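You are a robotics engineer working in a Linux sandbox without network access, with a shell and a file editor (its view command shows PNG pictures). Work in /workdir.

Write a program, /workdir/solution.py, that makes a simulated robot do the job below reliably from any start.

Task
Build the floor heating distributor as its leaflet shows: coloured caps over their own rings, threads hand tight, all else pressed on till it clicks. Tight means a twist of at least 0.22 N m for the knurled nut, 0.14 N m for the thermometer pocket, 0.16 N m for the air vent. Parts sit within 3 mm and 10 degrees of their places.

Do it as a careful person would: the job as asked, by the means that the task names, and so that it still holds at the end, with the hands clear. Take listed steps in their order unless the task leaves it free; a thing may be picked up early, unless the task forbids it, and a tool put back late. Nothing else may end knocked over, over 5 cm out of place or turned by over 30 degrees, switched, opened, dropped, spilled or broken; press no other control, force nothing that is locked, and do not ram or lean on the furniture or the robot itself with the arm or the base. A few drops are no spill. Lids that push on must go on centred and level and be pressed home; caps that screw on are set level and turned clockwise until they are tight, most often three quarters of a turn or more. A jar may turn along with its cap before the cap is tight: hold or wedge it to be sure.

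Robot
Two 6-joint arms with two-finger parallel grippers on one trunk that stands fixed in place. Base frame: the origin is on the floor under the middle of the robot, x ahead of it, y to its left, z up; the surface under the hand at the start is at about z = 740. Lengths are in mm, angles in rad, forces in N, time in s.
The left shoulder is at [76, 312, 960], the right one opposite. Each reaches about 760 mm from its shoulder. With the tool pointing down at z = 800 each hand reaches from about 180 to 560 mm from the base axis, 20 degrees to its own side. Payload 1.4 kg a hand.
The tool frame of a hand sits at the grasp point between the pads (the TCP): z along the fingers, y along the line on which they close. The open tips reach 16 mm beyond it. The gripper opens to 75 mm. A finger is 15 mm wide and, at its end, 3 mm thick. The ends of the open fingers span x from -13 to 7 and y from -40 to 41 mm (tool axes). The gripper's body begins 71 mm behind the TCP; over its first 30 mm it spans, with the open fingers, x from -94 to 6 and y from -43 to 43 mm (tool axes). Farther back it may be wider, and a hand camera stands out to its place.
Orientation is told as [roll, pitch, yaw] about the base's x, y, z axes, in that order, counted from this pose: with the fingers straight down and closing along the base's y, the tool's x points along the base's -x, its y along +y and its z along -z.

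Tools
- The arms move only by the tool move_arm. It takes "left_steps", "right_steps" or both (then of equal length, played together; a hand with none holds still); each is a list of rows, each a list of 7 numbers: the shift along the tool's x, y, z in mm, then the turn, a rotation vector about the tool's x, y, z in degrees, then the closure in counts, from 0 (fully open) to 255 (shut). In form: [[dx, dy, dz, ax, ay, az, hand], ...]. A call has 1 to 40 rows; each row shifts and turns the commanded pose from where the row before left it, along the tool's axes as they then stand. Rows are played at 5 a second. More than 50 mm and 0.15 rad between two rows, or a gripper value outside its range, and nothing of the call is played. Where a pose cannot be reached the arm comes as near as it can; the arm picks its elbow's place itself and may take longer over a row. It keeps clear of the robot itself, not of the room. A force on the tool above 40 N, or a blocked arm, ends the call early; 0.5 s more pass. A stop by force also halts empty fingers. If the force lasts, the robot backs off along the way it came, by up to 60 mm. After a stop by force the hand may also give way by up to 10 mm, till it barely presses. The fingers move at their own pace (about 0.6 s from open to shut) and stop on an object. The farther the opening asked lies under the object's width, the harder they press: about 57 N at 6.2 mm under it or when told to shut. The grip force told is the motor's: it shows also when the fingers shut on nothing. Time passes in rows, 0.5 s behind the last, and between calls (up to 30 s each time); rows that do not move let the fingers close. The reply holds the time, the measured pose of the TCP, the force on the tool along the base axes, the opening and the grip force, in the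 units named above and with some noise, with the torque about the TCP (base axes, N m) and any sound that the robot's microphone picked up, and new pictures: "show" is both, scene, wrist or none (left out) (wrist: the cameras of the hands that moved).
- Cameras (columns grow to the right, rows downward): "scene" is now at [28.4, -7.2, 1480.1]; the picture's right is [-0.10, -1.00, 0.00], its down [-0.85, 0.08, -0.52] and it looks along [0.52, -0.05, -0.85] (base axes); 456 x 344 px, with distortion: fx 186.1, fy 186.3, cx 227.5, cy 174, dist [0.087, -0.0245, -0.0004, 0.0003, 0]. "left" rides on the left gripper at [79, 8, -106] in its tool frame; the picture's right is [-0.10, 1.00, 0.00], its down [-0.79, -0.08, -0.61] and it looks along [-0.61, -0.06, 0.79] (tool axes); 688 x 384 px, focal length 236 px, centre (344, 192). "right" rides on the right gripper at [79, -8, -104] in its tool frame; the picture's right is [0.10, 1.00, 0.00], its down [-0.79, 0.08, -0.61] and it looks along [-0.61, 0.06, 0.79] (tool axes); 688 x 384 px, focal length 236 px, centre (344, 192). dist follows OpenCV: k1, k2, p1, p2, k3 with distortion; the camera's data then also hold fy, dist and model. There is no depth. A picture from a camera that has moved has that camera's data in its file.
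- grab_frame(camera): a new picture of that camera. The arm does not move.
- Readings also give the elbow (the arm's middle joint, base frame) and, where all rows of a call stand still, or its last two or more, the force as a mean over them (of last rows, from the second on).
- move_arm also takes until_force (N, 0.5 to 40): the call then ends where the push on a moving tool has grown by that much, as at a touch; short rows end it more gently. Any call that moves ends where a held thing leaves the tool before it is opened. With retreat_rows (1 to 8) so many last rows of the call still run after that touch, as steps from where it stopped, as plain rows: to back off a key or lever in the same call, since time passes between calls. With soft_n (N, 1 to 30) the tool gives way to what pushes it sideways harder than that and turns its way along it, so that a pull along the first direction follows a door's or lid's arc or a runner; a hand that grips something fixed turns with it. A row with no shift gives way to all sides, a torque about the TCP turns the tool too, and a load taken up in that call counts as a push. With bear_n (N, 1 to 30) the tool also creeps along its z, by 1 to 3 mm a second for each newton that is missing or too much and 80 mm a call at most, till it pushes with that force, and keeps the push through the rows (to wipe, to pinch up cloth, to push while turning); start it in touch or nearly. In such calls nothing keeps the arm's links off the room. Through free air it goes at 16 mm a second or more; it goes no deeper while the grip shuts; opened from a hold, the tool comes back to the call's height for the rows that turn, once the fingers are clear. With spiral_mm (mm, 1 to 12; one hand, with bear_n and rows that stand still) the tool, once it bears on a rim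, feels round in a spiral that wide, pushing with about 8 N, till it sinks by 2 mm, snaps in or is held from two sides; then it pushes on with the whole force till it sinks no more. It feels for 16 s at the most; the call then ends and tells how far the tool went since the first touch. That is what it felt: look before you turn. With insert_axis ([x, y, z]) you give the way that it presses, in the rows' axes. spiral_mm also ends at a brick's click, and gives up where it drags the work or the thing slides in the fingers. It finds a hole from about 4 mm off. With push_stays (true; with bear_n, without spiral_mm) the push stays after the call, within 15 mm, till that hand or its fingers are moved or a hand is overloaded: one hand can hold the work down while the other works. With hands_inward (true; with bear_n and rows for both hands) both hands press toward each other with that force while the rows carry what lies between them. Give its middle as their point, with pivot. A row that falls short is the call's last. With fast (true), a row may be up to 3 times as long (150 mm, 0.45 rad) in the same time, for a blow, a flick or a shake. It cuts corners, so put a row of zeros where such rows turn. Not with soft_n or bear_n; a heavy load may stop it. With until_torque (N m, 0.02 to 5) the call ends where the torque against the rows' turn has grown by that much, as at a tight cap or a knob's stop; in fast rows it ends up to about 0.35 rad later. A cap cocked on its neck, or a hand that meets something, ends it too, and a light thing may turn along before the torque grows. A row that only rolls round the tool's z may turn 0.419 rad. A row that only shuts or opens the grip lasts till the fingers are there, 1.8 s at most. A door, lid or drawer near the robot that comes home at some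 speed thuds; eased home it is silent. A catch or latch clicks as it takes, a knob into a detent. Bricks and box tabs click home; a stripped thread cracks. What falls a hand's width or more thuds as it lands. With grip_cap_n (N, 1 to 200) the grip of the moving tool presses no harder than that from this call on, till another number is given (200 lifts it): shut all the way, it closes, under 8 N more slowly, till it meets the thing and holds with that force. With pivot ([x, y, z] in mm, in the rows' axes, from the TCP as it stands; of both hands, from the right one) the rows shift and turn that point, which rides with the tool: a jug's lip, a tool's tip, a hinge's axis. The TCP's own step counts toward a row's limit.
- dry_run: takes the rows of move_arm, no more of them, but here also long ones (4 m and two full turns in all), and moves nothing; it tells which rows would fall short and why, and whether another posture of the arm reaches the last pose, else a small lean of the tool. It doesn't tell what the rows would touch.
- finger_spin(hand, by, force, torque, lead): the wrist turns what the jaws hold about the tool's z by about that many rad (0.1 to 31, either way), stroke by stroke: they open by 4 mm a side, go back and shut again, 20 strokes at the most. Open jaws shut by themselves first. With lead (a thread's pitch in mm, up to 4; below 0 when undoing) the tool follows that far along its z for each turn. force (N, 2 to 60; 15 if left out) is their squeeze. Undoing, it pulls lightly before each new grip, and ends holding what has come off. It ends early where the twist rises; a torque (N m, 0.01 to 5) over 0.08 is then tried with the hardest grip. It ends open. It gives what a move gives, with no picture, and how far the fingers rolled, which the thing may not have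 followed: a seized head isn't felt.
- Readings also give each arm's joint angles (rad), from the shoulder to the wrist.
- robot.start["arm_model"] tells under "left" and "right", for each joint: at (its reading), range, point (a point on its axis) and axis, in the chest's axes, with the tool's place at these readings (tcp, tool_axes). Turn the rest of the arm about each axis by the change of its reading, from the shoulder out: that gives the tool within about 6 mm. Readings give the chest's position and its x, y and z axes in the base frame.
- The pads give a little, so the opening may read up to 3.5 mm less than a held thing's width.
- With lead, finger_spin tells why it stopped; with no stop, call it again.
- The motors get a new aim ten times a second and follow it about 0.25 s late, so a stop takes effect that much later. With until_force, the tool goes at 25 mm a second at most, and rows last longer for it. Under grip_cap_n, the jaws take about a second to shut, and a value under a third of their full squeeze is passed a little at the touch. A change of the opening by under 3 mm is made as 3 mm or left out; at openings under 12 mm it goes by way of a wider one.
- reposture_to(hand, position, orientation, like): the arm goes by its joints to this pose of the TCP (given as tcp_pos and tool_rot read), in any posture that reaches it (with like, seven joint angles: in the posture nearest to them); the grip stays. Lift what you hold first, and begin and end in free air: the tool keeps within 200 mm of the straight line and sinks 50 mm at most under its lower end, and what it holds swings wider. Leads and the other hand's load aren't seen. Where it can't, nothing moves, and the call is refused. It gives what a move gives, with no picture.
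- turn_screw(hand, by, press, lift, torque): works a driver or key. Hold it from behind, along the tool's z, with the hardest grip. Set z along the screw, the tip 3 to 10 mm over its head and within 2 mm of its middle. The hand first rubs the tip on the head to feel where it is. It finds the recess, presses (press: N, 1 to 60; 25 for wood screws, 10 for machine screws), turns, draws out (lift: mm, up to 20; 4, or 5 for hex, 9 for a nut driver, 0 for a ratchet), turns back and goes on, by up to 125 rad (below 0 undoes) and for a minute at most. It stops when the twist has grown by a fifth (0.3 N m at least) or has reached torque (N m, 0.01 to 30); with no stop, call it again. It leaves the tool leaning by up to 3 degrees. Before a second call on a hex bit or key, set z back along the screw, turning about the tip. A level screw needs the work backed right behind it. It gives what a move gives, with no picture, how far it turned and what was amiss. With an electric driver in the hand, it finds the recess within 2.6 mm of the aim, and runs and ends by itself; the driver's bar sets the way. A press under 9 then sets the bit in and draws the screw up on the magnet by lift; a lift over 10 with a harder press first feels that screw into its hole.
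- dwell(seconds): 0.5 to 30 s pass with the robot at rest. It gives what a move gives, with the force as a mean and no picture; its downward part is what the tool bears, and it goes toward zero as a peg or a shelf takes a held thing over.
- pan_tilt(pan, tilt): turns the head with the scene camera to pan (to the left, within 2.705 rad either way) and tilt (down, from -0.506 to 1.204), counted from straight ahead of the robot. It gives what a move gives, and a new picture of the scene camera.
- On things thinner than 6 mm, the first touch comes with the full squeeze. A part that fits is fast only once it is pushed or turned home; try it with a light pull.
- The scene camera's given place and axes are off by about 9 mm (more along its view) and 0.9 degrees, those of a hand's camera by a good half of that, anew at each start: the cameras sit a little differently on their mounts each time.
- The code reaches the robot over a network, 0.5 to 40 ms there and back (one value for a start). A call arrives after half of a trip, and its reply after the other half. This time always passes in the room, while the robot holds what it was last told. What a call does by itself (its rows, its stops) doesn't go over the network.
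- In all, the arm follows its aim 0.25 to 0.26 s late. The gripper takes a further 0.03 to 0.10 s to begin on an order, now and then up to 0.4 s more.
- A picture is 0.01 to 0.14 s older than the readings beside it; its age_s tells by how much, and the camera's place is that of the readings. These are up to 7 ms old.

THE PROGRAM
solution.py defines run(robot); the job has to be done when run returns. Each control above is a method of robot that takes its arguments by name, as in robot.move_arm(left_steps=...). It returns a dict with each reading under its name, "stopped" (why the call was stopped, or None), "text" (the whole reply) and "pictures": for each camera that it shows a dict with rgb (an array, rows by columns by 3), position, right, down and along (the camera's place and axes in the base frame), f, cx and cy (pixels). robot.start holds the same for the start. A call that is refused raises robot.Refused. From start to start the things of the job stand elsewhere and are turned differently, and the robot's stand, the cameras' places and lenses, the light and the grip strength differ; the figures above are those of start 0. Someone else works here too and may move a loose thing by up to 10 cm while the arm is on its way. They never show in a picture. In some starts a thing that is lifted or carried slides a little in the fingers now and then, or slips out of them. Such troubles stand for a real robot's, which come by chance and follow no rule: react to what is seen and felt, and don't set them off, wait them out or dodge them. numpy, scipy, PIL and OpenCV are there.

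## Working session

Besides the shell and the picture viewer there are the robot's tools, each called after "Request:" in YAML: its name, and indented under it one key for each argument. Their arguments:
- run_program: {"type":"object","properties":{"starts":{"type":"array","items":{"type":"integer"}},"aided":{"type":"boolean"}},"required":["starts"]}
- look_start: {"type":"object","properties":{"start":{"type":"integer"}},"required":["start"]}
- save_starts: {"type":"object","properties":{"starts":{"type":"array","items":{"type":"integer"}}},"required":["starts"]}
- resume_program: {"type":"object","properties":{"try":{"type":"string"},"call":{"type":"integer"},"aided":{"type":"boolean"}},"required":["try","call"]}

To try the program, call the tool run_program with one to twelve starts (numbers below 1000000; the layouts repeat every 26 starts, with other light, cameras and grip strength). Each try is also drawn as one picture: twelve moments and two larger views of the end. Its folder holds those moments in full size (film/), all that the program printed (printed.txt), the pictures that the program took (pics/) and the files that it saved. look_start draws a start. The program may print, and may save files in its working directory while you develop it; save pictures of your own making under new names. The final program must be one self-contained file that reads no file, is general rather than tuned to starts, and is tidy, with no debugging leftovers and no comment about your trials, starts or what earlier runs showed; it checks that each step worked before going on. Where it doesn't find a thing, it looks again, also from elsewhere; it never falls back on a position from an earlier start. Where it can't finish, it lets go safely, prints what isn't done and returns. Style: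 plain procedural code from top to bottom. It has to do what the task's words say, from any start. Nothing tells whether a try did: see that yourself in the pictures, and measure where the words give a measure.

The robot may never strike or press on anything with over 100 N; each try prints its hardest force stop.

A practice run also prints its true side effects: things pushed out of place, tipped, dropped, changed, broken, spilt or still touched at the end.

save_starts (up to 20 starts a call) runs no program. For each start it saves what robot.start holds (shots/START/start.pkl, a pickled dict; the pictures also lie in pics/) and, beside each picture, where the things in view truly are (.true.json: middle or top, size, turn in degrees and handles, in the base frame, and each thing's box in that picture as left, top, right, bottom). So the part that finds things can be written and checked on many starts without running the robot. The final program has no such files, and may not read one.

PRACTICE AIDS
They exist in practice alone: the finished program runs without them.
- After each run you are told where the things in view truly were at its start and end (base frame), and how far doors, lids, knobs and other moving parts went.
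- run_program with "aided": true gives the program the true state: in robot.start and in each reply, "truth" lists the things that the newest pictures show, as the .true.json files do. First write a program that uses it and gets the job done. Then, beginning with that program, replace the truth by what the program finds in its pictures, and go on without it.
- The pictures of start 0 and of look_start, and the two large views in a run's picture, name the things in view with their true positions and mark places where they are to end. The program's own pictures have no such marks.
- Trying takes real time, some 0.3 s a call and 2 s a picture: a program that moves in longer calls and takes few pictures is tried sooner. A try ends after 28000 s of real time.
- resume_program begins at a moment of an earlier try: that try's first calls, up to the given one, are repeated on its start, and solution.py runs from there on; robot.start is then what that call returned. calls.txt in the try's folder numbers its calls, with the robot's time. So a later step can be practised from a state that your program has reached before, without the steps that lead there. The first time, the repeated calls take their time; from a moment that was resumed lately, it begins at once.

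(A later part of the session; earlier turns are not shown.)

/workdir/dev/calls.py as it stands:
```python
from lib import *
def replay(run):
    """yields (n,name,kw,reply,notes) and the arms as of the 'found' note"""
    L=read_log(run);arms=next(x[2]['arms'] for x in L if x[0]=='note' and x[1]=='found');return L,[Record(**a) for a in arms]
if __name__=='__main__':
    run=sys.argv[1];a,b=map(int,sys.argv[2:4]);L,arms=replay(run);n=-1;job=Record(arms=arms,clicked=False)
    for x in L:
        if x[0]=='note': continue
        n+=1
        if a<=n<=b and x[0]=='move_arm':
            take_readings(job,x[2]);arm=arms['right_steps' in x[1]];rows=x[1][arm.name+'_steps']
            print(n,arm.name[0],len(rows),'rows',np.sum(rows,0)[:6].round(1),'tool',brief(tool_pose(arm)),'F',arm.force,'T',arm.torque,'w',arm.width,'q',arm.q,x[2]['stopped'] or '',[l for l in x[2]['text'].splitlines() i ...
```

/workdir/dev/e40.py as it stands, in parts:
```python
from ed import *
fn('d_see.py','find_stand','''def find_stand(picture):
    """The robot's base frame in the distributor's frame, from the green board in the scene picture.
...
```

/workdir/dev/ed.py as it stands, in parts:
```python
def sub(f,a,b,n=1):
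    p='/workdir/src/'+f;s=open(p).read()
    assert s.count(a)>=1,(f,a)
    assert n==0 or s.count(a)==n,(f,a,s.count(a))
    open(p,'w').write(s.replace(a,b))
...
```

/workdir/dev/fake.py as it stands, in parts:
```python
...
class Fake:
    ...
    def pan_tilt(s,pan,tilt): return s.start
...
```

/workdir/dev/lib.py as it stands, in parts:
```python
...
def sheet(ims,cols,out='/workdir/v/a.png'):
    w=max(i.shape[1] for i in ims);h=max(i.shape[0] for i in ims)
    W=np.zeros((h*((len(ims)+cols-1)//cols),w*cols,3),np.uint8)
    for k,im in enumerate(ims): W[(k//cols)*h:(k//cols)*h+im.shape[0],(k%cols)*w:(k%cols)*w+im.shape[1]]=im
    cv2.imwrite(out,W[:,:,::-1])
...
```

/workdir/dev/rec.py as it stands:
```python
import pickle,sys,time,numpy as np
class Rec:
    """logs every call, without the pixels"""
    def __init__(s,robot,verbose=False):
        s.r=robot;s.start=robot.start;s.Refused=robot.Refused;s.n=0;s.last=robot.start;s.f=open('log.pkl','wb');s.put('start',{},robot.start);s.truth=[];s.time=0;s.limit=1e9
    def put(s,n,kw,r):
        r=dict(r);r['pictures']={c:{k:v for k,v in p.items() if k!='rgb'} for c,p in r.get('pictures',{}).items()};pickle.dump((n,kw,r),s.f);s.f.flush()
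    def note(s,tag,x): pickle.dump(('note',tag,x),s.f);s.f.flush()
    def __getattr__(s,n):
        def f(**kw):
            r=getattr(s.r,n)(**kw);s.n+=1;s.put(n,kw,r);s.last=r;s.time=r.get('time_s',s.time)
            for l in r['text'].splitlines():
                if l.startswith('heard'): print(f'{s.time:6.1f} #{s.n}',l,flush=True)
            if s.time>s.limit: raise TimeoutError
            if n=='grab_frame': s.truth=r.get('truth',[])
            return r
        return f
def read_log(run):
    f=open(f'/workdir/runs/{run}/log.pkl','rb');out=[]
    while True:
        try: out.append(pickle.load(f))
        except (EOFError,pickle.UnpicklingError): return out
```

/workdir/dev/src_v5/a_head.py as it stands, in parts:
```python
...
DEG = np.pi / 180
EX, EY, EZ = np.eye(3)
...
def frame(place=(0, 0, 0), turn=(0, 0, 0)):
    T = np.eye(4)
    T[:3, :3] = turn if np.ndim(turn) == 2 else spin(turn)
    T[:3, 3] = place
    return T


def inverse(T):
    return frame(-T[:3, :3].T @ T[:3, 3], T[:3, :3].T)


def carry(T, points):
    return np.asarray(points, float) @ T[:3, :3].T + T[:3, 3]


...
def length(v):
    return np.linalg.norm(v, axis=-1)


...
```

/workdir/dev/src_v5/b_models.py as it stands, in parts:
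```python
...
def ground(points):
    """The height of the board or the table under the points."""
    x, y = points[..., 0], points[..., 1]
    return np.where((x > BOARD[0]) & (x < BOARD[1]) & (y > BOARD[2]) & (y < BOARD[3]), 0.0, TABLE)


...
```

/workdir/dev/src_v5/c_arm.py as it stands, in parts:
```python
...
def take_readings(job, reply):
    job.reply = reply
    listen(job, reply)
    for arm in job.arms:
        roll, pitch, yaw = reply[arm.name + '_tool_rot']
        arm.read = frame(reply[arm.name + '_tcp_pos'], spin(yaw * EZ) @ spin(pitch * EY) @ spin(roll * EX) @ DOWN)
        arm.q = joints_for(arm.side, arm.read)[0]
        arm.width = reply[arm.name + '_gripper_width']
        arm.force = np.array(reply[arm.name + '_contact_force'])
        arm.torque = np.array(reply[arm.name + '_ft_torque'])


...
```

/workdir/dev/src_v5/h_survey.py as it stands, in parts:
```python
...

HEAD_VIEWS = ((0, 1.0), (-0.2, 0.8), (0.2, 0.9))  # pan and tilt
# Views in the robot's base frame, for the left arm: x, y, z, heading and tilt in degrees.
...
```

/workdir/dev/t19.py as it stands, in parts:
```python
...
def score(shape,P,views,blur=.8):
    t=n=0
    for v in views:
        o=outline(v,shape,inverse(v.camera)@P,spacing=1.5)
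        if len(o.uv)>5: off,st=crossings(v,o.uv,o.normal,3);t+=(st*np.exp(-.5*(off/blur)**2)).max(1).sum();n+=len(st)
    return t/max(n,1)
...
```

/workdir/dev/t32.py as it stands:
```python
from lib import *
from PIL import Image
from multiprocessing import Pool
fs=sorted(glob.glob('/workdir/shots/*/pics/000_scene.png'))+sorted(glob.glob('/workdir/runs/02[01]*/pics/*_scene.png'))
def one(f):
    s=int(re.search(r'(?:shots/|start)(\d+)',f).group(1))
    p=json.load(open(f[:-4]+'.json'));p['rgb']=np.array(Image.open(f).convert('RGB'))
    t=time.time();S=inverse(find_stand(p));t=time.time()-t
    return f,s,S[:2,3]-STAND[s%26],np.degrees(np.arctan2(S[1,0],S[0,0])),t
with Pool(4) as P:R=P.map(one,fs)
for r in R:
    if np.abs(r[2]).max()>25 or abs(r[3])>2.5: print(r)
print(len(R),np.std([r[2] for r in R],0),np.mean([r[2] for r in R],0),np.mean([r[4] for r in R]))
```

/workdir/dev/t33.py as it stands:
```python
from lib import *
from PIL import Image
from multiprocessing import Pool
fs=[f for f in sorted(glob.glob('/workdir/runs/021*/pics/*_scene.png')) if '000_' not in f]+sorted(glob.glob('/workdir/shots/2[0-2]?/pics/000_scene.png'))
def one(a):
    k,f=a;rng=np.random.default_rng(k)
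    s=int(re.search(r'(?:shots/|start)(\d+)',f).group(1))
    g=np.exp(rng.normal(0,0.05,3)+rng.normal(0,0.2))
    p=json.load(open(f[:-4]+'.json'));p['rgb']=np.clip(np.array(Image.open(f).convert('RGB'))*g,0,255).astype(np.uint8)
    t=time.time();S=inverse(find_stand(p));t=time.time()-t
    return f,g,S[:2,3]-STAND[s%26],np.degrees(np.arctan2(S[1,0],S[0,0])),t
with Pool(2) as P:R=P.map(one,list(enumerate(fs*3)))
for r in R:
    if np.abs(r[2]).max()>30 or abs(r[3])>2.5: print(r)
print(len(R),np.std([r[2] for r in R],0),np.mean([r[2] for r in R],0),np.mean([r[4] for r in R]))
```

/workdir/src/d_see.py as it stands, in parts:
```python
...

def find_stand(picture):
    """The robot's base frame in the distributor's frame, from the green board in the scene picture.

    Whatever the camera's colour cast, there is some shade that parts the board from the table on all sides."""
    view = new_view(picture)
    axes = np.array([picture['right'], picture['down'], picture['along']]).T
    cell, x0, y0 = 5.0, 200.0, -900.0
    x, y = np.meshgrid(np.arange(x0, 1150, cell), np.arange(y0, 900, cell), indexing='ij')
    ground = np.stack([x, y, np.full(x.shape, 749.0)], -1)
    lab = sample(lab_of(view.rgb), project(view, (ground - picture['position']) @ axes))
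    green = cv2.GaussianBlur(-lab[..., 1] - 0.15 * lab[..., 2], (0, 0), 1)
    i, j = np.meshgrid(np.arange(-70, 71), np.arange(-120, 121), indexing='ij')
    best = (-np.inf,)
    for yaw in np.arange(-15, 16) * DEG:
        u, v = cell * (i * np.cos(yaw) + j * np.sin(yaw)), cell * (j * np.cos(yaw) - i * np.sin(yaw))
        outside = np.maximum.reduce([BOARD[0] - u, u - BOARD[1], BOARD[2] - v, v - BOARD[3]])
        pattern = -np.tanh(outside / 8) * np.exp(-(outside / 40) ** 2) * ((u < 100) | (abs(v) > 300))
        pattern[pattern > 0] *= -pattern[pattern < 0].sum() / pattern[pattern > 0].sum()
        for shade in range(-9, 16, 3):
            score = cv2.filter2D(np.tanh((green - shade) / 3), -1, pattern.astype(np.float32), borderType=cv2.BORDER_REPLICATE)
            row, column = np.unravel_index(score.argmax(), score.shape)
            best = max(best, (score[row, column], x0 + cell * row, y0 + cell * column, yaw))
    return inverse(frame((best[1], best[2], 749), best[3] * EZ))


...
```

```bash
cd /workdir/dev; cat > t34.py <<'E'
from lib import *
from PIL import Image
ims=[]
for f,g in [('/workdir/runs/021_start37/pics/003_scene.png',[1.33,1.34,1.41]),('/workdir/shots/205/pics/000_scene.png',[1.55,1.79,1.55]),('/workdir/shots/214/pics/000_scene.png',[1.33,1.22,1.18]),('/workdir/shots/222/pics/000_scene.png',[1.47,1.38,1.44])]:
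    im=np.array(Image.open(f).convert('RGB'));ims.append(im)
    ims.append(np.clip(im*np.array(g),0,255).astype(np.uint8))
sheet(ims[::2]+ims[1::2],4)
E
python3 t34.py
```

```text
(no output)
```

View /workdir/v/a.png

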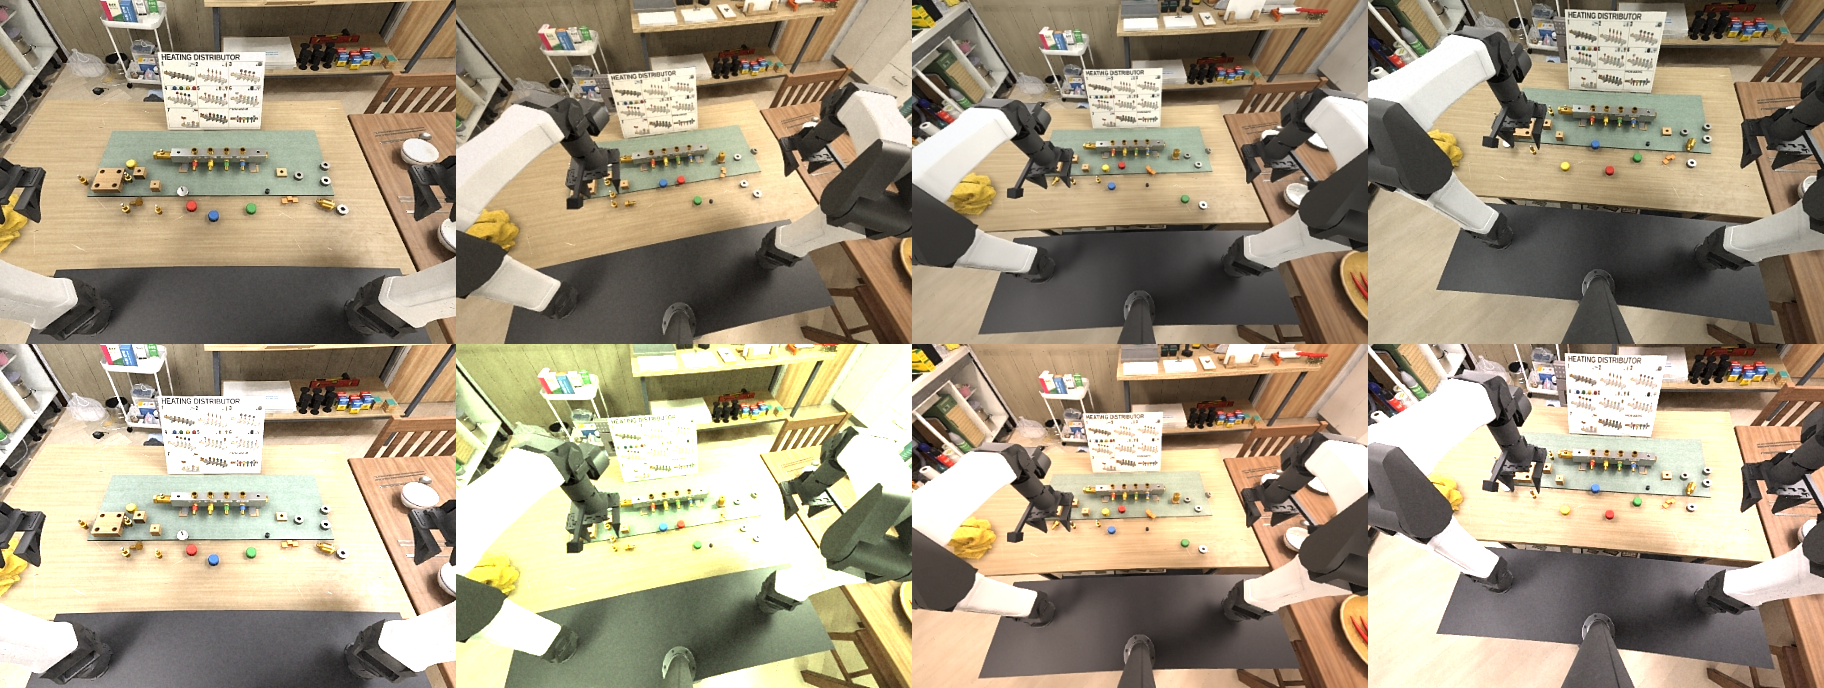

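```bash
cd /workdir/dev; cat > e41.py <<'E'
from ed import *
sub('d_see.py','def find_stand(picture):','def find_stand(picture, wrong):')
sub('d_see.py','''    Whatever the camera's colour cast, there is some shade that parts the board from the table on all sides."""''',
'''    Whatever the camera's colour cast, some shade parts the board from the table.  wrong: a result that is ruled out."""''')
sub('d_see.py','''    best = (-np.inf,)
    for yaw in np.arange(-15, 16) * DEG:
        u, v''','''    best, allowed = (-np.inf,), wrong is None or length(carry(wrong, ground)) > 80
    for yaw in np.arange(-15, 16) * DEG:
        u, v''')
sub('d_see.py','''            row, column = np.unravel_index(score.argmax(), score.shape)
            best = max(best, (score[row, column], x0 + cell * row, y0 + cell * column, yaw))
    return inverse(frame((best[1], best[2], 749), best[3] * EZ))''','''            at = np.unravel_index((score * allowed).argmax(), score.shape)
            best = max(best, (score[at], tuple(ground[at]), yaw))
    return inverse(frame(best[1], best[2] * EZ))''')
sub('d_see.py','''    cell, x0, y0 = 5.0, 200.0, -900.0
    x, y = np.meshgrid(np.arange(x0, 1150, cell), np.arange(y0, 900, cell), indexing='ij')''','''    cell = 5.0
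    x, y = np.meshgrid(np.arange(200, 1150, cell), np.arange(-900, 900, cell), indexing='ij')''')
sub('h_survey.py','HEAD_VIEWS = ((0, 1.0), (-0.2, 0.8), (0.2, 0.9))','HEAD_VIEWS = ((0, 1.0), (-0.2, 0.8), (0.2, 0.9), (0, 0.8))')
sub('h_survey.py','''    for arm in job.arms:
        for pan, tilt in HEAD_VIEWS:
            picture = job.robot.pan_tilt(pan=pan, tilt=tilt)['pictures']['scene']
            arm.stand, arm.errors, arm.sightings, arm.agreed = find_stand(picture), np.zeros(24), [], 0
''','''    for arm in job.arms:
        stand = None
        for pan, tilt in HEAD_VIEWS:
            stand = find_stand(job.robot.pan_tilt(pan=pan, tilt=tilt)['pictures']['scene'], stand)
            arm.stand, arm.errors, arm.sightings, arm.agreed = stand, np.zeros(24), [], 0
''')
E
python3 e41.py; sed -i 's/find_stand(p)/find_stand(p,None)/' t32.py t33.py; grep -n "find_stand" *.py | grep -v "^e[0-9]" | cut -c1-120; cat ../src/c_arm.py ../src/g_move.py
```

```text
g1.py:4:    r=pickle.load(open(f'../shots/{s}/start.pkl','rb'));T=inverse(find_stand(r['pictures']['scene']));print(s,T[
g1.py:9:    st=find_stand(pickle.load(open(f'../shots/{s}/start.pkl','rb'))['pictures']['scene'])
t30.py:7:    S=inverse(find_stand(dict(p,rgb=im)));print(f,im.shape,S[:3,3],np.degrees(np.arctan2(S[1,0],S[0,0])))
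t31.py:16:print(inverse(find_stand(p))[:3,3])
t32.py:8:    t=time.time();S=inverse(find_stand(p,None));t=time.time()-t
t33.py:10:    t=time.time();S=inverse(find_stand(p,None));t=time.time()-t


# ------------------------------------------------------------------------------------ the two arms

JOINT_LOW = np.array([-2.583, -1.536, 0.035, -1.536, 0.035, -2.059])
JOINT_HIGH = np.array([3.019, 2.059, 3.054, 1.536, 3.107, 2.059])
LINK_MASS = np.array([0, 1.47, 0.98, 0.47, 0.40, 0.9])
DOWN = np.diag([-1.0, 1, -1])
WRIST = (-44, 0, -166.3)  # in the tool's axes
PLAY = np.r_[[0.6] * 3, [0.002] * 3]  # what the errors below leave unexplained
GIVE = np.array([0.0034, 0.0037, 0.004, 0.112, 0.115, 0.105])  # of each joint under a load, in rad per N m
# How far an arm may differ from its drawing: joint zeros, sag under each joint's load, its foot, its camera.
ERROR_SPREAD = np.r_[[0.04] * 6, 0.001, 0.003, 0.003, 0.01, 0.02, 0.01, 15, 15, 8, [0.02] * 3, [1.2] * 3, [0.006] * 3]


def chain(side, q):
    """The tool's pose for these joint angles, with a point and the axis of each joint."""
    points = np.array([[60, 0, 960], [80, 0, 960], [80, 0, 1224], [20, 0, 1469], [20, 0, 1543], [20, 0, 1543.0]])
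    points += 300 * side * EY
    axes = np.array([-side * EZ, EY, EY, EY, -side * EX, EY])
    R, t = np.eye(3), np.zeros(3)
    for k in range(6):
        step = spin(axes[k] * q[k])
        t, points[k], axes[k] = t + R @ (points[k] - step @ points[k]), R @ points[k] + t, R @ axes[k]
        R = R @ step
    return frame(t, R) @ frame((64, 133.7 * side, 1543), side * 90 * DEG * EX), points, axes


def joints_for(side, T):
    """The elbow-up joint angles for one or many poses of the tool, and by how much the arm is short of straight."""
    wx, wy, wz = (T[..., :3, :] @ (*WRIST, 1) - (60, 300 * side, 960)).T
    heading = np.arctan2(wy, wx)
    cos, sin = np.cos(heading), np.sin(heading)
    x, z = ((cos * a + sin * b, cos * b - sin * a, c) for a, b, c in (T[..., :3, 0].T, T[..., :3, 2].T))
    pitch = np.arctan2(z[0], z[2]) % (2 * np.pi)
    cos, sin = np.cos(pitch), np.sin(pitch)
    out, up = np.hypot(wx, wy) - 20 - 74 * sin, wz - 74 * cos
    upper, fore = 264, np.hypot(60, 245)
    cosine = (out ** 2 + up ** 2 - upper ** 2 - fore ** 2) / (2 * upper * fore)
    bend = np.arccos(np.clip(cosine, -1, 1))
    shoulder = np.arctan2(out, up) - np.arctan2(fore * np.sin(bend), upper + fore * np.cos(bend))
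    elbow = bend + np.arctan2(60, 245)
    roll = np.arctan2(x[1] * (sin * z[0] + cos * z[2]) - z[1] * (sin * x[0] + cos * x[2]), cos * x[0] - sin * x[2])
    q = [-side * heading, shoulder, elbow, pitch - shoulder - elbow, np.arccos(np.clip(-side * z[1], -1, 1)), -side * roll]
    return np.array(q).T, bend - 5 * np.maximum(cosine - 1, 0)


def joint_loads(side, q):
    """The torque of the arm's own weight about each joint, in N m."""
    T, points, axes = chain(side, q)
    centres = np.vstack([(points[:5] + points[1:]) / 2, carry(T, (-25, 0, -85))])
    lever = np.cumsum((centres * LINK_MASS[:, None])[::-1], 0)[::-1] - points * np.cumsum(LINK_MASS[::-1])[::-1, None]
    return 9.81e-3 * (lever[:, 0] * axes[:, 1] - lever[:, 1] * axes[:, 0])


def foot(arm):
    """From the robot's base frame, as this arm has it, to the distributor's frame."""
    shoulder = frame((60, 300 * arm.side, 920))
    return arm.stand @ shoulder @ nudge(arm.errors[12:18]) @ inverse(shoulder)


def true_joints(arm, q):
    return q + arm.errors[:6] + arm.errors[6:12] * joint_loads(arm.side, q)


def true_pose(arm, q):
    """Where the tool truly is when the motors read q."""
    return foot(arm) @ chain(arm.side, true_joints(arm, q))[0] @ arm.local


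def motor_joints(arm, T):
    """What the motors must read for the tool to be at T, and the room left to the joints' ends."""
    q, bend = joints_for(arm.side, inverse(foot(arm)) @ T @ inverse(arm.local))
    read = 2 * q - true_joints(arm, q)
    return read, min((np.minimum(q, read) - JOINT_LOW).min(), (JOINT_HIGH - np.maximum(q, read)).min(),
                     min(bend, bend + read[2] - q[2]) - 0.2)


def room(arm, T):
    return motor_joints(arm, T)[1]


def tool_pose(arm):
    return true_pose(arm, arm.q)


def held_pose(arm):
    return tool_pose(arm) @ arm.hold


def camera_mount(arm):
    return arm.mount @ nudge(arm.errors[18:24])


def shoulder_of(arm):
    return carry(foot(arm), (60, 300 * arm.side, 960))


def heading_to(arm, place):
    away = np.asarray(place[:2]) - shoulder_of(arm)[:2]
    return np.arctan2(away[1], away[0])


def leaning(place, heading, tilt):
    """The tool's pose with level jaws and the fingers leaning from straight down toward the heading."""
    return frame(place, spin(heading * EZ) @ spin(-tilt * EY) @ DOWN)


def new_arm(name, side):
    mount = frame((79.3, 7.6 * side, -106.3), spin((90 + 5.6 * side) * DEG * EZ) @ spin(-37.7 * DEG * EX))
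    return Record(name=name, side=side, mount=mount, stand=np.eye(4), errors=np.zeros(24), local=np.eye(4),
                  sightings=[], agreed=0, command=None, parked=False, grip=0, opening=OPEN,
                  part=None, hold=None, grasped=None, sagged=[], span=0, makeshift=False, taken_from=None)


def listen(job, reply):
    job.clicked |= any(line.startswith('heard') and ('snap' in line or 'click' in line) for line in reply['text'].splitlines())


def take_readings(job, reply):
    job.reply = reply
    listen(job, reply)
    for arm in job.arms:
        roll, pitch, yaw = reply[arm.name + '_tool_rot']
        arm.read = frame(reply[arm.name + '_tcp_pos'], spin(yaw * EZ) @ spin(pitch * EY) @ spin(roll * EX) @ DOWN)
        arm.q = joints_for(arm.side, arm.read)[0]
        arm.width = reply[arm.name + '_gripper_width']
        arm.force = np.array(reply[arm.name + '_contact_force'])
        arm.torque = np.array(reply[arm.name + '_ft_torque'])


def fit_arm(arm):
    """Finds the arm's errors from all pictures in which its camera's true pose was seen."""
    arm.local = np.eye(4)
    for _ in range(3 if len(arm.sightings) < 8 else 1):
        terms = []
        for q, seen, doubt in arm.sightings:
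            T, points, axes = chain(arm.side, true_joints(arm, q))
            camera = T @ camera_mount(arm)
            R, place = camera[:3, :3], camera[:3, 3]
            by_joint = np.vstack([R.T @ np.cross(axes, place - points).T, R.T @ axes.T])
            by_foot = np.block([[R.T, R.T @ np.cross(np.eye(3), place - (60, 300 * arm.side, 920)).T],
                                [np.zeros((3, 3)), R.T]])
            slope = np.hstack([by_joint, by_joint * joint_loads(arm.side, q), by_foot, np.eye(6)])
            miss = change(foot(arm) @ camera, seen) + slope @ arm.errors
            terms.append((slope, miss, np.linalg.inv(doubt + np.diag(PLAY ** 2))))
        trust = np.ones(len(terms))
        for _ in range(6):
            normal = np.diag(ERROR_SPREAD ** -2.0) + sum(t * J.T @ W @ J for t, (J, _, W) in zip(trust, terms))
            errors = np.linalg.solve(normal, sum(t * J.T @ W @ e for t, (J, e, W) in zip(trust, terms)))
            trust = np.array([1 / (1 + (e - J @ errors) @ W @ (e - J @ errors) / 12) for J, e, W in terms])
        arm.errors = errors
    slope, miss, weight = terms[-1]
    mount = camera_mount(arm)
    arm.local = mount @ nudge(PLAY ** 2 * (weight @ (miss - slope @ errors))) @ inverse(mount)


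# -------------------------------------------------------------------------------------------- rows

class Trouble(Exception):
    """A step did not go as it should."""


def play(job, arm, aims, rest=1, expected=(), **options):
    """Commands the joint angles one after another and then rests some rows; a plain number among them is a new opening.

    Tells why the arm was stopped, if that was for one of the expected reasons."""
    poses, grips = [arm.command], []
    for aim in aims:
        arm.grip = arm.grip if np.ndim(aim) else int(np.clip(round(255 * (1 - aim / OPEN)), 0, 255))
        poses += straight(poses[-1], chain(arm.side, aim)[0], 48, 0.148) if np.ndim(aim) else poses[-1:]
        grips += [arm.grip] * (len(poses) - 1 - len(grips))
    poses, grips = poses + poses[-1:] * rest, grips + [arm.grip] * rest
    steps = [change(a, b) for a, b in zip(poses, poses[1:])]
    rows = [[*step[:3].round(4).tolist(), *(step[3:] / DEG).round(5).tolist(), grip] for step, grip in zip(steps, grips)]
    for first in range(0, len(rows), 40):
        last = min(first + 40, len(rows))
        try:
            take_readings(job, job.robot.move_arm(**{arm.name + '_steps': rows[first:last]}, **options))
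        except job.robot.Refused as refusal:
            raise Trouble(f'a move was refused: {refusal}') from None
        arm.command, arm.grip = poses[last], grips[last - 1]
        stop = job.reply['stopped'] or ('out of reach' in job.reply['text'] and 'a pose was out of reach')
        if stop:
            arm.command = arm.read
            if not any(word in stop for word in expected):
                raise Trouble(stop)
            return stop
    if arm.part is not None and arm.grip == 255 and arm.width < 0.5 * arm.span:
        raise Trouble('the part has left the fingers')
    return None


def aim_of(arm):
    return joints_for(arm.side, arm.command)[0]


def straight(A, B, pace, turn=0.13):
    """Poses along the straight way from A to B, pace mm apart at the most."""
    step = change(A, B)
    n = int(max(1, np.ceil(length(step[:3]) / pace), np.ceil(length(step[3:]) / min(turn, pace / 150))))
    return [A @ nudge(step * k / n) for k in range(1, n + 1)]


def swing(arm, q0, q1, pace):
    """Joint angles along the way from q0 to q1 by the joints, with a gentle start and end."""
    ends = [chain(arm.side, q0 + (q1 - q0) * k / 8)[0] for k in range(9)]
    steps = np.array([change(a, b) for a, b in zip(ends, ends[1:])])
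    n = int(np.ceil(8 * max(length(steps[:, :3]).max() / pace, length(steps[:, 3:]).max() / 0.125, 0.1)))
    return [q0 + (q1 - q0) * k / n for k in np.r_[0.5:n, n]]


def line(arm, A, B, pace):
    return [motor_joints(arm, T)[0] for T in straight(A, B, pace)]


def glide(job, arm, goal, pace=10, **options):
    """Moves the tool in a straight line."""
    return play(job, arm, line(arm, true_pose(arm, aim_of(arm)), goal, pace), **options)


def sweep(job, arm, q):
    """Moves the arm by its joints."""
    arm.local, arm.parked = np.eye(4), False
    play(job, arm, swing(arm, aim_of(arm), q, 40))


def levers(arm, q, point):
    """The torque on each joint, in N m, for each newton along x, y and z at the point."""
    _, points, axes = chain(arm.side, true_joints(arm, q))
    return np.cross(axes @ foot(arm)[:3, :3].T, point - carry(foot(arm), points)) / 1000


def pushing(arm, T, point, force):
    """The command at which the soft joints hold the tool at T while it pushes down at the point with this force.

    Where that is too much for the wrist, the push is slanted to relieve it."""
    q = motor_joints(arm, T)[0]
    lever = levers(arm, q, point)
    relief = max(abs(lever[3, 2]) * force - 3.0, 0) * np.sign(lever[3, 2]) / (lever[3, :2] @ lever[3, :2])
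    return q + GIVE * (lever @ np.r_[relief * lever[3, :2], -force])


# ----------------------------------------------------------------------------------- getting about

HOVER = 40
PARK = (250, 480, 980, 0, 0)
MIDWAY = (360, 260, 980, 0, 20)


def posture(arm, x, y, z, heading, tilt):
    """Joint angles for a pose that is told in the robot's base frame, for the left arm and in degrees."""
    return joints_for(arm.side, leaning((x, y * arm.side, z), heading * arm.side * DEG, tilt * DEG))[0]


def lifted(arm, T, level):
    """The pose over this one at the level, drawn back toward the shoulder as far as the reach demands."""
    back = np.r_[unit((shoulder_of(arm) - T[:3, 3])[:2]), 0]
    poses = np.array([shifted(T, max(level - T[2, 3], 0) * (EZ + slope * back)) for slope in (0, 0.15, 0.3, 0.5, -0.3, 0.8)])
    return poses[np.argmax(leeway(arm, poses) > -0.02)]


def route(arm, heights, start, goal, opening):
    """Joint angles along a free way up, across and down, with the change of the jaws' opening; None if there is none."""
    points, widths = HAND, (arm.width, max(arm.width, opening or 0), opening or arm.width)
    if arm.part:
        points = np.vstack([HAND, np.pad(carry(arm.hold, arm.part.kind.corners), ((0, 0), (0, 2)))]).astype(np.float32)
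    far = length((goal - start)[:2, 3]) > 60
    for level in (0, 80, 110, 140, 170, 200, 240):
        up, over = lifted(arm, start, level), lifted(arm, goal, level)
        ends = [motor_joints(arm, T)[0] for T in (up, over)]
        legs = [straight(up, start, 6), [up, *(true_pose(arm, q) for q in swing(arm, *ends, 10))], straight(over, goal, 6)]
        rising, across, sinking = (headroom(heights, np.array(leg), width, width, points) for leg, width in zip(legs, widths))
        lowest = headroom(np.zeros((1, *MAP_SIZE), np.float32), np.array(legs[1]), widths[1], widths[1], points)[0].min()
        if (across[1].min() > (18 if far else 8) and (lowest > 72 or not far)
                and all(leg[0].min() > min(leg[0][-1], 4) - 0.5 for leg in (rising, sinking))
                and leeway(arm, np.array(legs[1])).min() > min(leeway(arm, np.array([start, goal])).min(), 0) - 0.03):
            return [*(line(arm, start, up, 22) if level > start[2, 3] else []), *([opening] if opening else []),
                    *swing(arm, *ends, 35), *(line(arm, over, goal, 18) if level > goal[2, 3] else [])]
    return None


def travel(job, arm, goal, opening=None):
    """Brings the tool to the goal, over all that stands on the table."""
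    arm.local, arm.parked = np.eye(4), False
    heights, start = height_map(job), true_pose(arm, aim_of(arm))
    ways = [route(arm, heights, start, goal, opening)]
    if ways[0] is None:
        midway = true_pose(arm, posture(arm, *MIDWAY))
        ways = [route(arm, heights, start, midway, None), route(arm, heights, midway, goal, opening)]
    if any(way is None for way in ways):
        raise Trouble('there is no free way')
    play(job, arm, sum(ways, []), rest=2)
    miss = change(arm.command, arm.read)
    astray = length(miss[:3]) > 6 or length(miss[3:]) > 0.04
    dbg(job, 'travel', arm=arm.name, goal=goal, miss=miss, rows=len(sum(ways, [])), legs=len(ways))  #DBG
    arm.command = arm.command @ nudge(miss * (1 if astray else 0.25))
    if astray:
        glide(job, arm, goal)


def park(job, arm):
    if not arm.parked:
        travel(job, arm, true_pose(arm, posture(arm, *PARK)), None if arm.part else OPEN)
        arm.parked = True


def reach(job, arm, goal, opening=None):
    """Travels to the goal once the other arm is out of the way."""
    park(job, job.arms[arm is job.arms[0]])
    travel(job, arm, goal, opening)


def held_up(arm, goal):
    return tool_pose(arm)[2, 3] > goal[2, 3] + 2 and arm.force[2] > 8


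def steer(job, arm, goal, rises, point=(0, 0, 0)):
    """Comes down over the goal in steps; tells the pose to command for the tool's point to get there though the arm trails."""
    aim = goal
    for rise in rises:
        glide(job, arm, raised(aim, rise), pace=8)
        if held_up(arm, raised(goal, rise)):
            break
        aim = shifted(aim, 0.6 * (carry(raised(goal, rise), point) - carry(tool_pose(arm), point)))
    return aim


def rise(job, arm, by=HOVER, pace=12):
    """Lifts the tool straight up, as far as the arm can."""
    start = true_pose(arm, aim_of(arm))
    heights = [height for height in np.linspace(by, 0, 9) if room(arm, raised(start, height)) > -0.02]
    glide(job, arm, raised(start, max(heights, default=0)), pace)
```

```bash
cd /workdir; grep -n "trouble\|force" runs/021_start39/out.txt | grep -v "turned\|feel\|push\|close_on" | head; python3 dev/calls.py 021_start39 415 450 | cut -c1-260
```

```text
96: 266.0 #168 trouble text=the part is not where it was
210: 818.4 #426 trouble text=the jaws closed to 28 mm on a part of 34 mm
212:nut: stopped in row 2 (right hand): the force on the tool passed its limit at 40 N (the readings are from after the stop); the commanded pose is now the measured one.
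213: 822.1 #429 trouble text=stopped in row 2 (right hand): the force on the tool passed its limit at 40 N (the readings are from after the stop); the commanded pose is now the measured one
214:While lifting the right hand: stopped in row 3 (right hand): the force on the tool passed its limit at 40 N (the readings are from after the stop); the commanded pose is now the measured one.
223: 857.9 #445 trouble text=the jaws closed to 27 mm on a part of 34 mm
415 r 3 rows [0.  0.1 0.  0.3 0.  0.5] tool [-15.6 -32.4  72.4]t146h4 F [-6.  -3.7 -3.8] T [ 0.35 -0.12  0.1 ] w 31.7 q [0.39 0.96 1.09 0.4  1.75 0.25]  ["right joints allow a turn about the tool's z of: [1.745, -2.269]"]
416 r 3 rows [0.  0.1 0.  0.3 0.  0.5] tool [-15.5 -32.5  72.3]t147h4 F [-6.2 -3.2 -3.2] T [0.27 0.03 0.1 ] w 31.7 q [0.39 0.96 1.08 0.4  1.76 0.26]  ["right joints allow a turn about the tool's z of: [1.745, -2.269]"]
417 r 3 rows [0.1 0.1 0.  0.5 0.  0.7] tool [-15.7 -31.6  72.7]t147h3 F [ 1.1  0.6 -1.5] T [0.16 0.22 0.07] w 31.7 q [0.39 0.96 1.07 0.41 1.77 0.28]  ["right joints allow a turn about the tool's z of: [1.745, -2.269]"]
418 r 3 rows [0.1 0.2 0.1 0.6 0.  0.8] tool [-15.5 -31.6  72.6]t147h2 F [-5.8 -2.2 -3.6] T [ 0.26 -0.12  0.08] w 31.7 q [0.39 0.97 1.07 0.42 1.78 0.29]  ["right joints allow a turn about the tool's z of: [1.745, -2.269]"]
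419 r 3 rows [0.1 0.2 0.1 0.8 0.  1.1] tool [-15.4 -31.1  72.5]t147h1 F [-4.1 -2.4 -2. ] T [0.22 0.07 0.08] w 31.7 q [0.4  0.97 1.06 0.43 1.79 0.32]  ["right joints allow a turn about the tool's z of: [1.745, -2.443]"]
420 r 3 rows [0.1 0.2 0.1 0.9 0.  1.2] tool [-15.5 -30.7  72.3]t146h-1 F [-5.8 -2.1 -2.1] T [0.2  0.09 0.09] w 31.7 q [0.4  0.97 1.06 0.43 1.81 0.35]  ["right joints allow a turn about the tool's z of: [1.745, -2.443]"]
421 r 3 rows [0.1 0.2 0.1 0.9 0.  1.2] tool [-15.4 -30.7  72.3]t146h-2 F [-4.9 -1.3 -3.2] T [ 0.19 -0.13  0.11] w 31.7 q [0.4  0.98 1.05 0.44 1.82 0.36]  ["right joints allow a turn about the tool's z of: [1.571, -2.443]"]
422 r 3 rows [0.2 0.3 0.2 1.2 0.  1.6] tool [-15.1 -30.3  72.5]t146h-3 F [ 2.3  0.9 -1.6] T [0.07 0.29 0.16] w 31.7 q [0.41 0.98 1.03 0.46 1.83 0.39]  ["right joints allow a turn about the tool's z of: [1.571, -2.443]"]
423 r 1 rows [-0.2 -0.3 -0.1 -1.  -0.  -1.4] tool [-14.6 -31.4  72.6]t146h-3 F [4.1 1.8 0. ] T [ 0.02  0.4  -0.1 ] w 31.7 q [0.4  0.98 1.04 0.45 1.83 0.39]  ["right joints allow a turn about the tool's z of: [1.571, -2.443]"]
424 r 13 rows [  1.3 -10.7   3.1 -39.6  -0.2 -55.9] tool [  0.5 -42.2  73.3]t144h63 F [-6.4 -2.6 -3.2] T [0.28 0.25 0.  ] w 31.7 q [ 0.26  1.12  0.76  0.68  1.13 -0.77]  ["right joints allow a turn about the tool's z of: [0.524, -1.222]"]
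425 r 12 rows [ 5.6 18.9  0.3 44.9  1.7 66.2] tool [-12.6 -27.7  72.1]t146h-14 F [-3.5 -1.3 -0.1] T [-0.01  0.01  0.11] w 31.7 q [0.43 1.05 0.91 0.57 1.93 0.56]  ["right joints allow a turn about the tool's z of: [1.396, -2.618]"]
426 r 14 rows [ -7.5 -10.    0.9 -46.7  -1.8 -64.9] tool [ -1.9 -46.8  73.4]t146h63 F [-8.5 -4.3 -0.3] T [0.21 0.16 0.02] w 27.8 q [ 0.26  1.12  0.76  0.7   1.15 -0.78]  ["right joints allow a turn about the tool's z of: [0.524, -1.222]"]
427 r 2 rows [0. 0. 0. 0. 0. 0.] tool [ -0.9 -39.9  79.2]t144h64 F [-6.4 -1.9 -0.6] T [-0.04 -0.03 -0.08] w 46.7 q [ 0.26  1.12  0.73  0.71  1.12 -0.78]  ["right joints allow a turn about the tool's z of: [0.524, -1.222]"]
428 r 5 rows [-25.7  -3.8 -29.8  -0.1   0.1   0.1] tool [ -1.7 -39.4 119.2]t144h65 F [-8.6 -2.2 -1.8] T [ 0.03 -0.08  0.02] w 46.7 q [ 0.26  1.13  0.56  0.88  1.12 -0.78]  ["right joints allow a turn about the tool's z of: [0.175, -1.222]"]
429 r 10 rows [ 3.3  5.8  3.5 22.4 -0.1 33.3] tool [-14.6 -41.8  99.2]t147h69 F [8.7 2.3 0.5] T [-0.01  0.05 -0.03] w 46.7 q [ 0.26  1.14  0.6   0.89  1.12 -0.77] stopped in row 2 (right hand): the force on the tool passed its limit at 40 N (the readings are f
430 r 2 rows [0. 0. 0. 0. 0. 0.] tool [-12.7 -41.2 101.8]t146h68 F [6.2 0.9 0.6] T [-0.03  0.02 -0.04] w 46.7 q [ 0.26  1.13  0.61  0.88  1.12 -0.77]  ["right joints allow a turn about the tool's z of: [0.175, -1.222]"]
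431 r 3 rows [-11.9  -0.8 -15.5  -0.1   0.1   0.1] tool [-31.8 -46.3  88.2]t149h75 F [-8.9 -1.1 -3.8] T [ 0.04 -0.02  0.  ] w 46.7 q [ 0.26  1.16  0.6   0.97  1.12 -0.77] stopped in row 3 (right hand): the force on the tool passed its limit at 40 N (the readin
432 r 16 rows [-35.2  -4.9 -10.5  25.6  -7.5  31. ] tool [ -1.1 -33.1 115.8]t143h25 F [5.1 0.9 0.6] T [-0.01  0.01  0.05] w 46.7 q [ 0.34  0.89  1.06  0.4   1.53 -0.09]  ["right joints allow a turn about the tool's z of: [2.094, -1.92]"]
433 r 2 rows [ 7.7  0.5  2.4 -0.   1.4  0.4] tool [ -5.3 -35.1 110.5]t144h25 F [-3.  -1.5 -0.5] T [ 0.01 -0.01 -0.01] w 46.7 q [ 0.34  0.9   1.06  0.42  1.53 -0.08]  ["right joints allow a turn about the tool's z of: [2.094, -1.92]"]
435 r 4 rows [ 0.   0.1  0.   0.   0.  -0. ] tool [ -4.7 -34.7 109.7]t144h25 F [-3.7 -0.7  0. ] T [0.01 0.01 0.  ] w 46.7 q [ 0.34  0.9   1.06  0.41  1.53 -0.08]  ["right joints allow a turn about the tool's z of: [2.094, -1.92]"]
436 r 3 rows [11.3  0.4 11.6 -0.   0.  -0. ] tool [ -5.5 -34.9  94.3]t144h25 F [-0.5 -0.1  1. ] T [0.02 0.02 0.02] w 46.7 q [ 0.34  0.92  1.09  0.37  1.53 -0.08]  ["right joints allow a turn about the tool's z of: [2.094, -1.92]"]
437 r 3 rows [ 6.1  0.3  7.1 -0.   0.   0. ] tool [ -5.5 -35.5  83.2]t144h25 F [1.3 0.7 0.7] T [-0.03  0.04 -0.02] w 46.7 q [ 0.34  0.93  1.11  0.34  1.53 -0.08]  ["right joints allow a turn about the tool's z of: [2.094, -1.92]"]
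438 r 2 rows [ 2.4  0.5  3.4 -0.  -0.   0. ] tool [ -5.3 -34.3  78.7]t144h25 F [ 3.4  1.8 -0.1] T [-0.01  0.05  0.02] w 46.7 q [ 0.34  0.94  1.11  0.33  1.53 -0.08]  ["right joints allow a turn about the tool's z of: [2.094, -1.92]"]
439 r 2 rows [0. 0. 0. 0. 0. 0.] tool [ -5.8 -33.4  78.7]t144h25 F [-2.3 -1.9 -0.6] T [0.19 0.05 0.05] w 33.0 q [ 0.34  0.94  1.11  0.33  1.53 -0.08]  ["right joints allow a turn about the tool's z of: [2.094, -1.92]"]
440 r 7 rows [11.4  8.   2.2 22.6  2.1 32.8] tool [ -4.7 -29.6  77.5]t144h-14 F [-4.7 -2.6  0.4] T [-0.19 -0.16  0.05] w 33.0 q [0.42 1.04 0.92 0.53 1.96 0.57]  ["right joints allow a turn about the tool's z of: [1.396, -2.618]"]
441 r 14 rows [ -7.5  -9.9   0.9 -46.7  -1.8 -64.9] tool [  0.6 -43.1  73.6]t145h63 F [-7.7 -2.7 -1.6] T [ 0.31 -0.02 -0.1 ] w 31.7 q [ 0.26  1.12  0.75  0.69  1.13 -0.76]  ["right joints allow a turn about the tool's z of: [0.698, -1.222]"]
442 r 12 rows [ 5.6 18.9  0.2 44.9  1.7 66.1] tool [-13.9 -28.   72. ]t146h-14 F [-5.1 -2.3  0.5] T [-0.16  0.21  0.1 ] w 31.7 q [0.43 1.04 0.92 0.56 1.94 0.57]  ["right joints allow a turn about the tool's z of: [1.396, -2.618]"]
443 r 14 rows [ -7.5  -9.9   0.9 -46.7  -1.8 -64.9] tool [  0.3 -41.6  74.2]t144h63 F [13.6  1.8  0.1] T [0.03 0.38 0.07] w 32.0 q [ 0.26  1.11  0.77  0.67  1.13 -0.76]  ["right joints allow a turn about the tool's z of: [0.698, -1.222]"]
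444 r 12 rows [ 5.6 18.9  0.2 44.9  1.7 66.1] tool [-12.9 -27.1  72.2]t146h-13 F [-3.2 -1.9 -0.1] T [-0.03  0.1   0.13] w 31.7 q [0.43 1.04 0.93 0.55 1.93 0.57]  ["right joints allow a turn about the tool's z of: [1.396, -2.618]"]
445 r 14 rows [ -7.5  -9.9   0.9 -46.7  -1.8 -64.9] tool [ -2.6 -47.2  73.9]t146h63 F [-3.6 -3.9 -0.7] T [ 0.15  0.28 -0.03] w 27.2 q [ 0.26  1.11  0.77  0.7   1.15 -0.77]  ["right joints allow a turn about the tool's z of: [0.698, -1.222]"]
446 r 2 rows [0. 0. 0. 0. 0. 0.] tool [ -2.9 -39.2  79. ]t144h64 F [-4.5 -1.5  0.4] T [-0.05 -0.07 -0.03] w 47.4 q [ 0.26  1.11  0.76  0.7   1.13 -0.77]  ["right joints allow a turn about the tool's z of: [0.698, -1.222]"]
447 r 5 rows [-25.7  -3.8 -29.8  -0.1   0.1   0.1] tool [ -0.6 -39.  119. ]t144h64 F [-8.2 -2.3 -0.6] T [ 0.   -0.05 -0.03] w 47.4 q [ 0.26  1.13  0.56  0.87  1.12 -0.77]  ["right joints allow a turn about the tool's z of: [0.175, -1.222]"]
448 r 10 rows [ 3.3  5.8  3.5 22.4 -0.1 33.3] tool [ -6.2 -35.6 109.2]t144h25 F [ 3.5  0.9 -0.3] T [-0.01  0.08  0.06] w 47.4 q [ 0.34  0.9   1.06  0.43  1.53 -0.08]  ["right joints allow a turn about the tool's z of: [2.094, -1.92]"]
450 r 10 rows [ 18.  -30.7 -79.9 -10.4   7.  -18.1] tool [-48.  -95.4 164.7]t151h45 F [-1.1 -0.4 -0.8] T [0. 0. 0.] w 74.9 q [ 0.23  0.77  1.03  0.78  1.32 -0.51]  ["right joints allow a turn about the tool's z of: [2.618, -1.571]"]
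```

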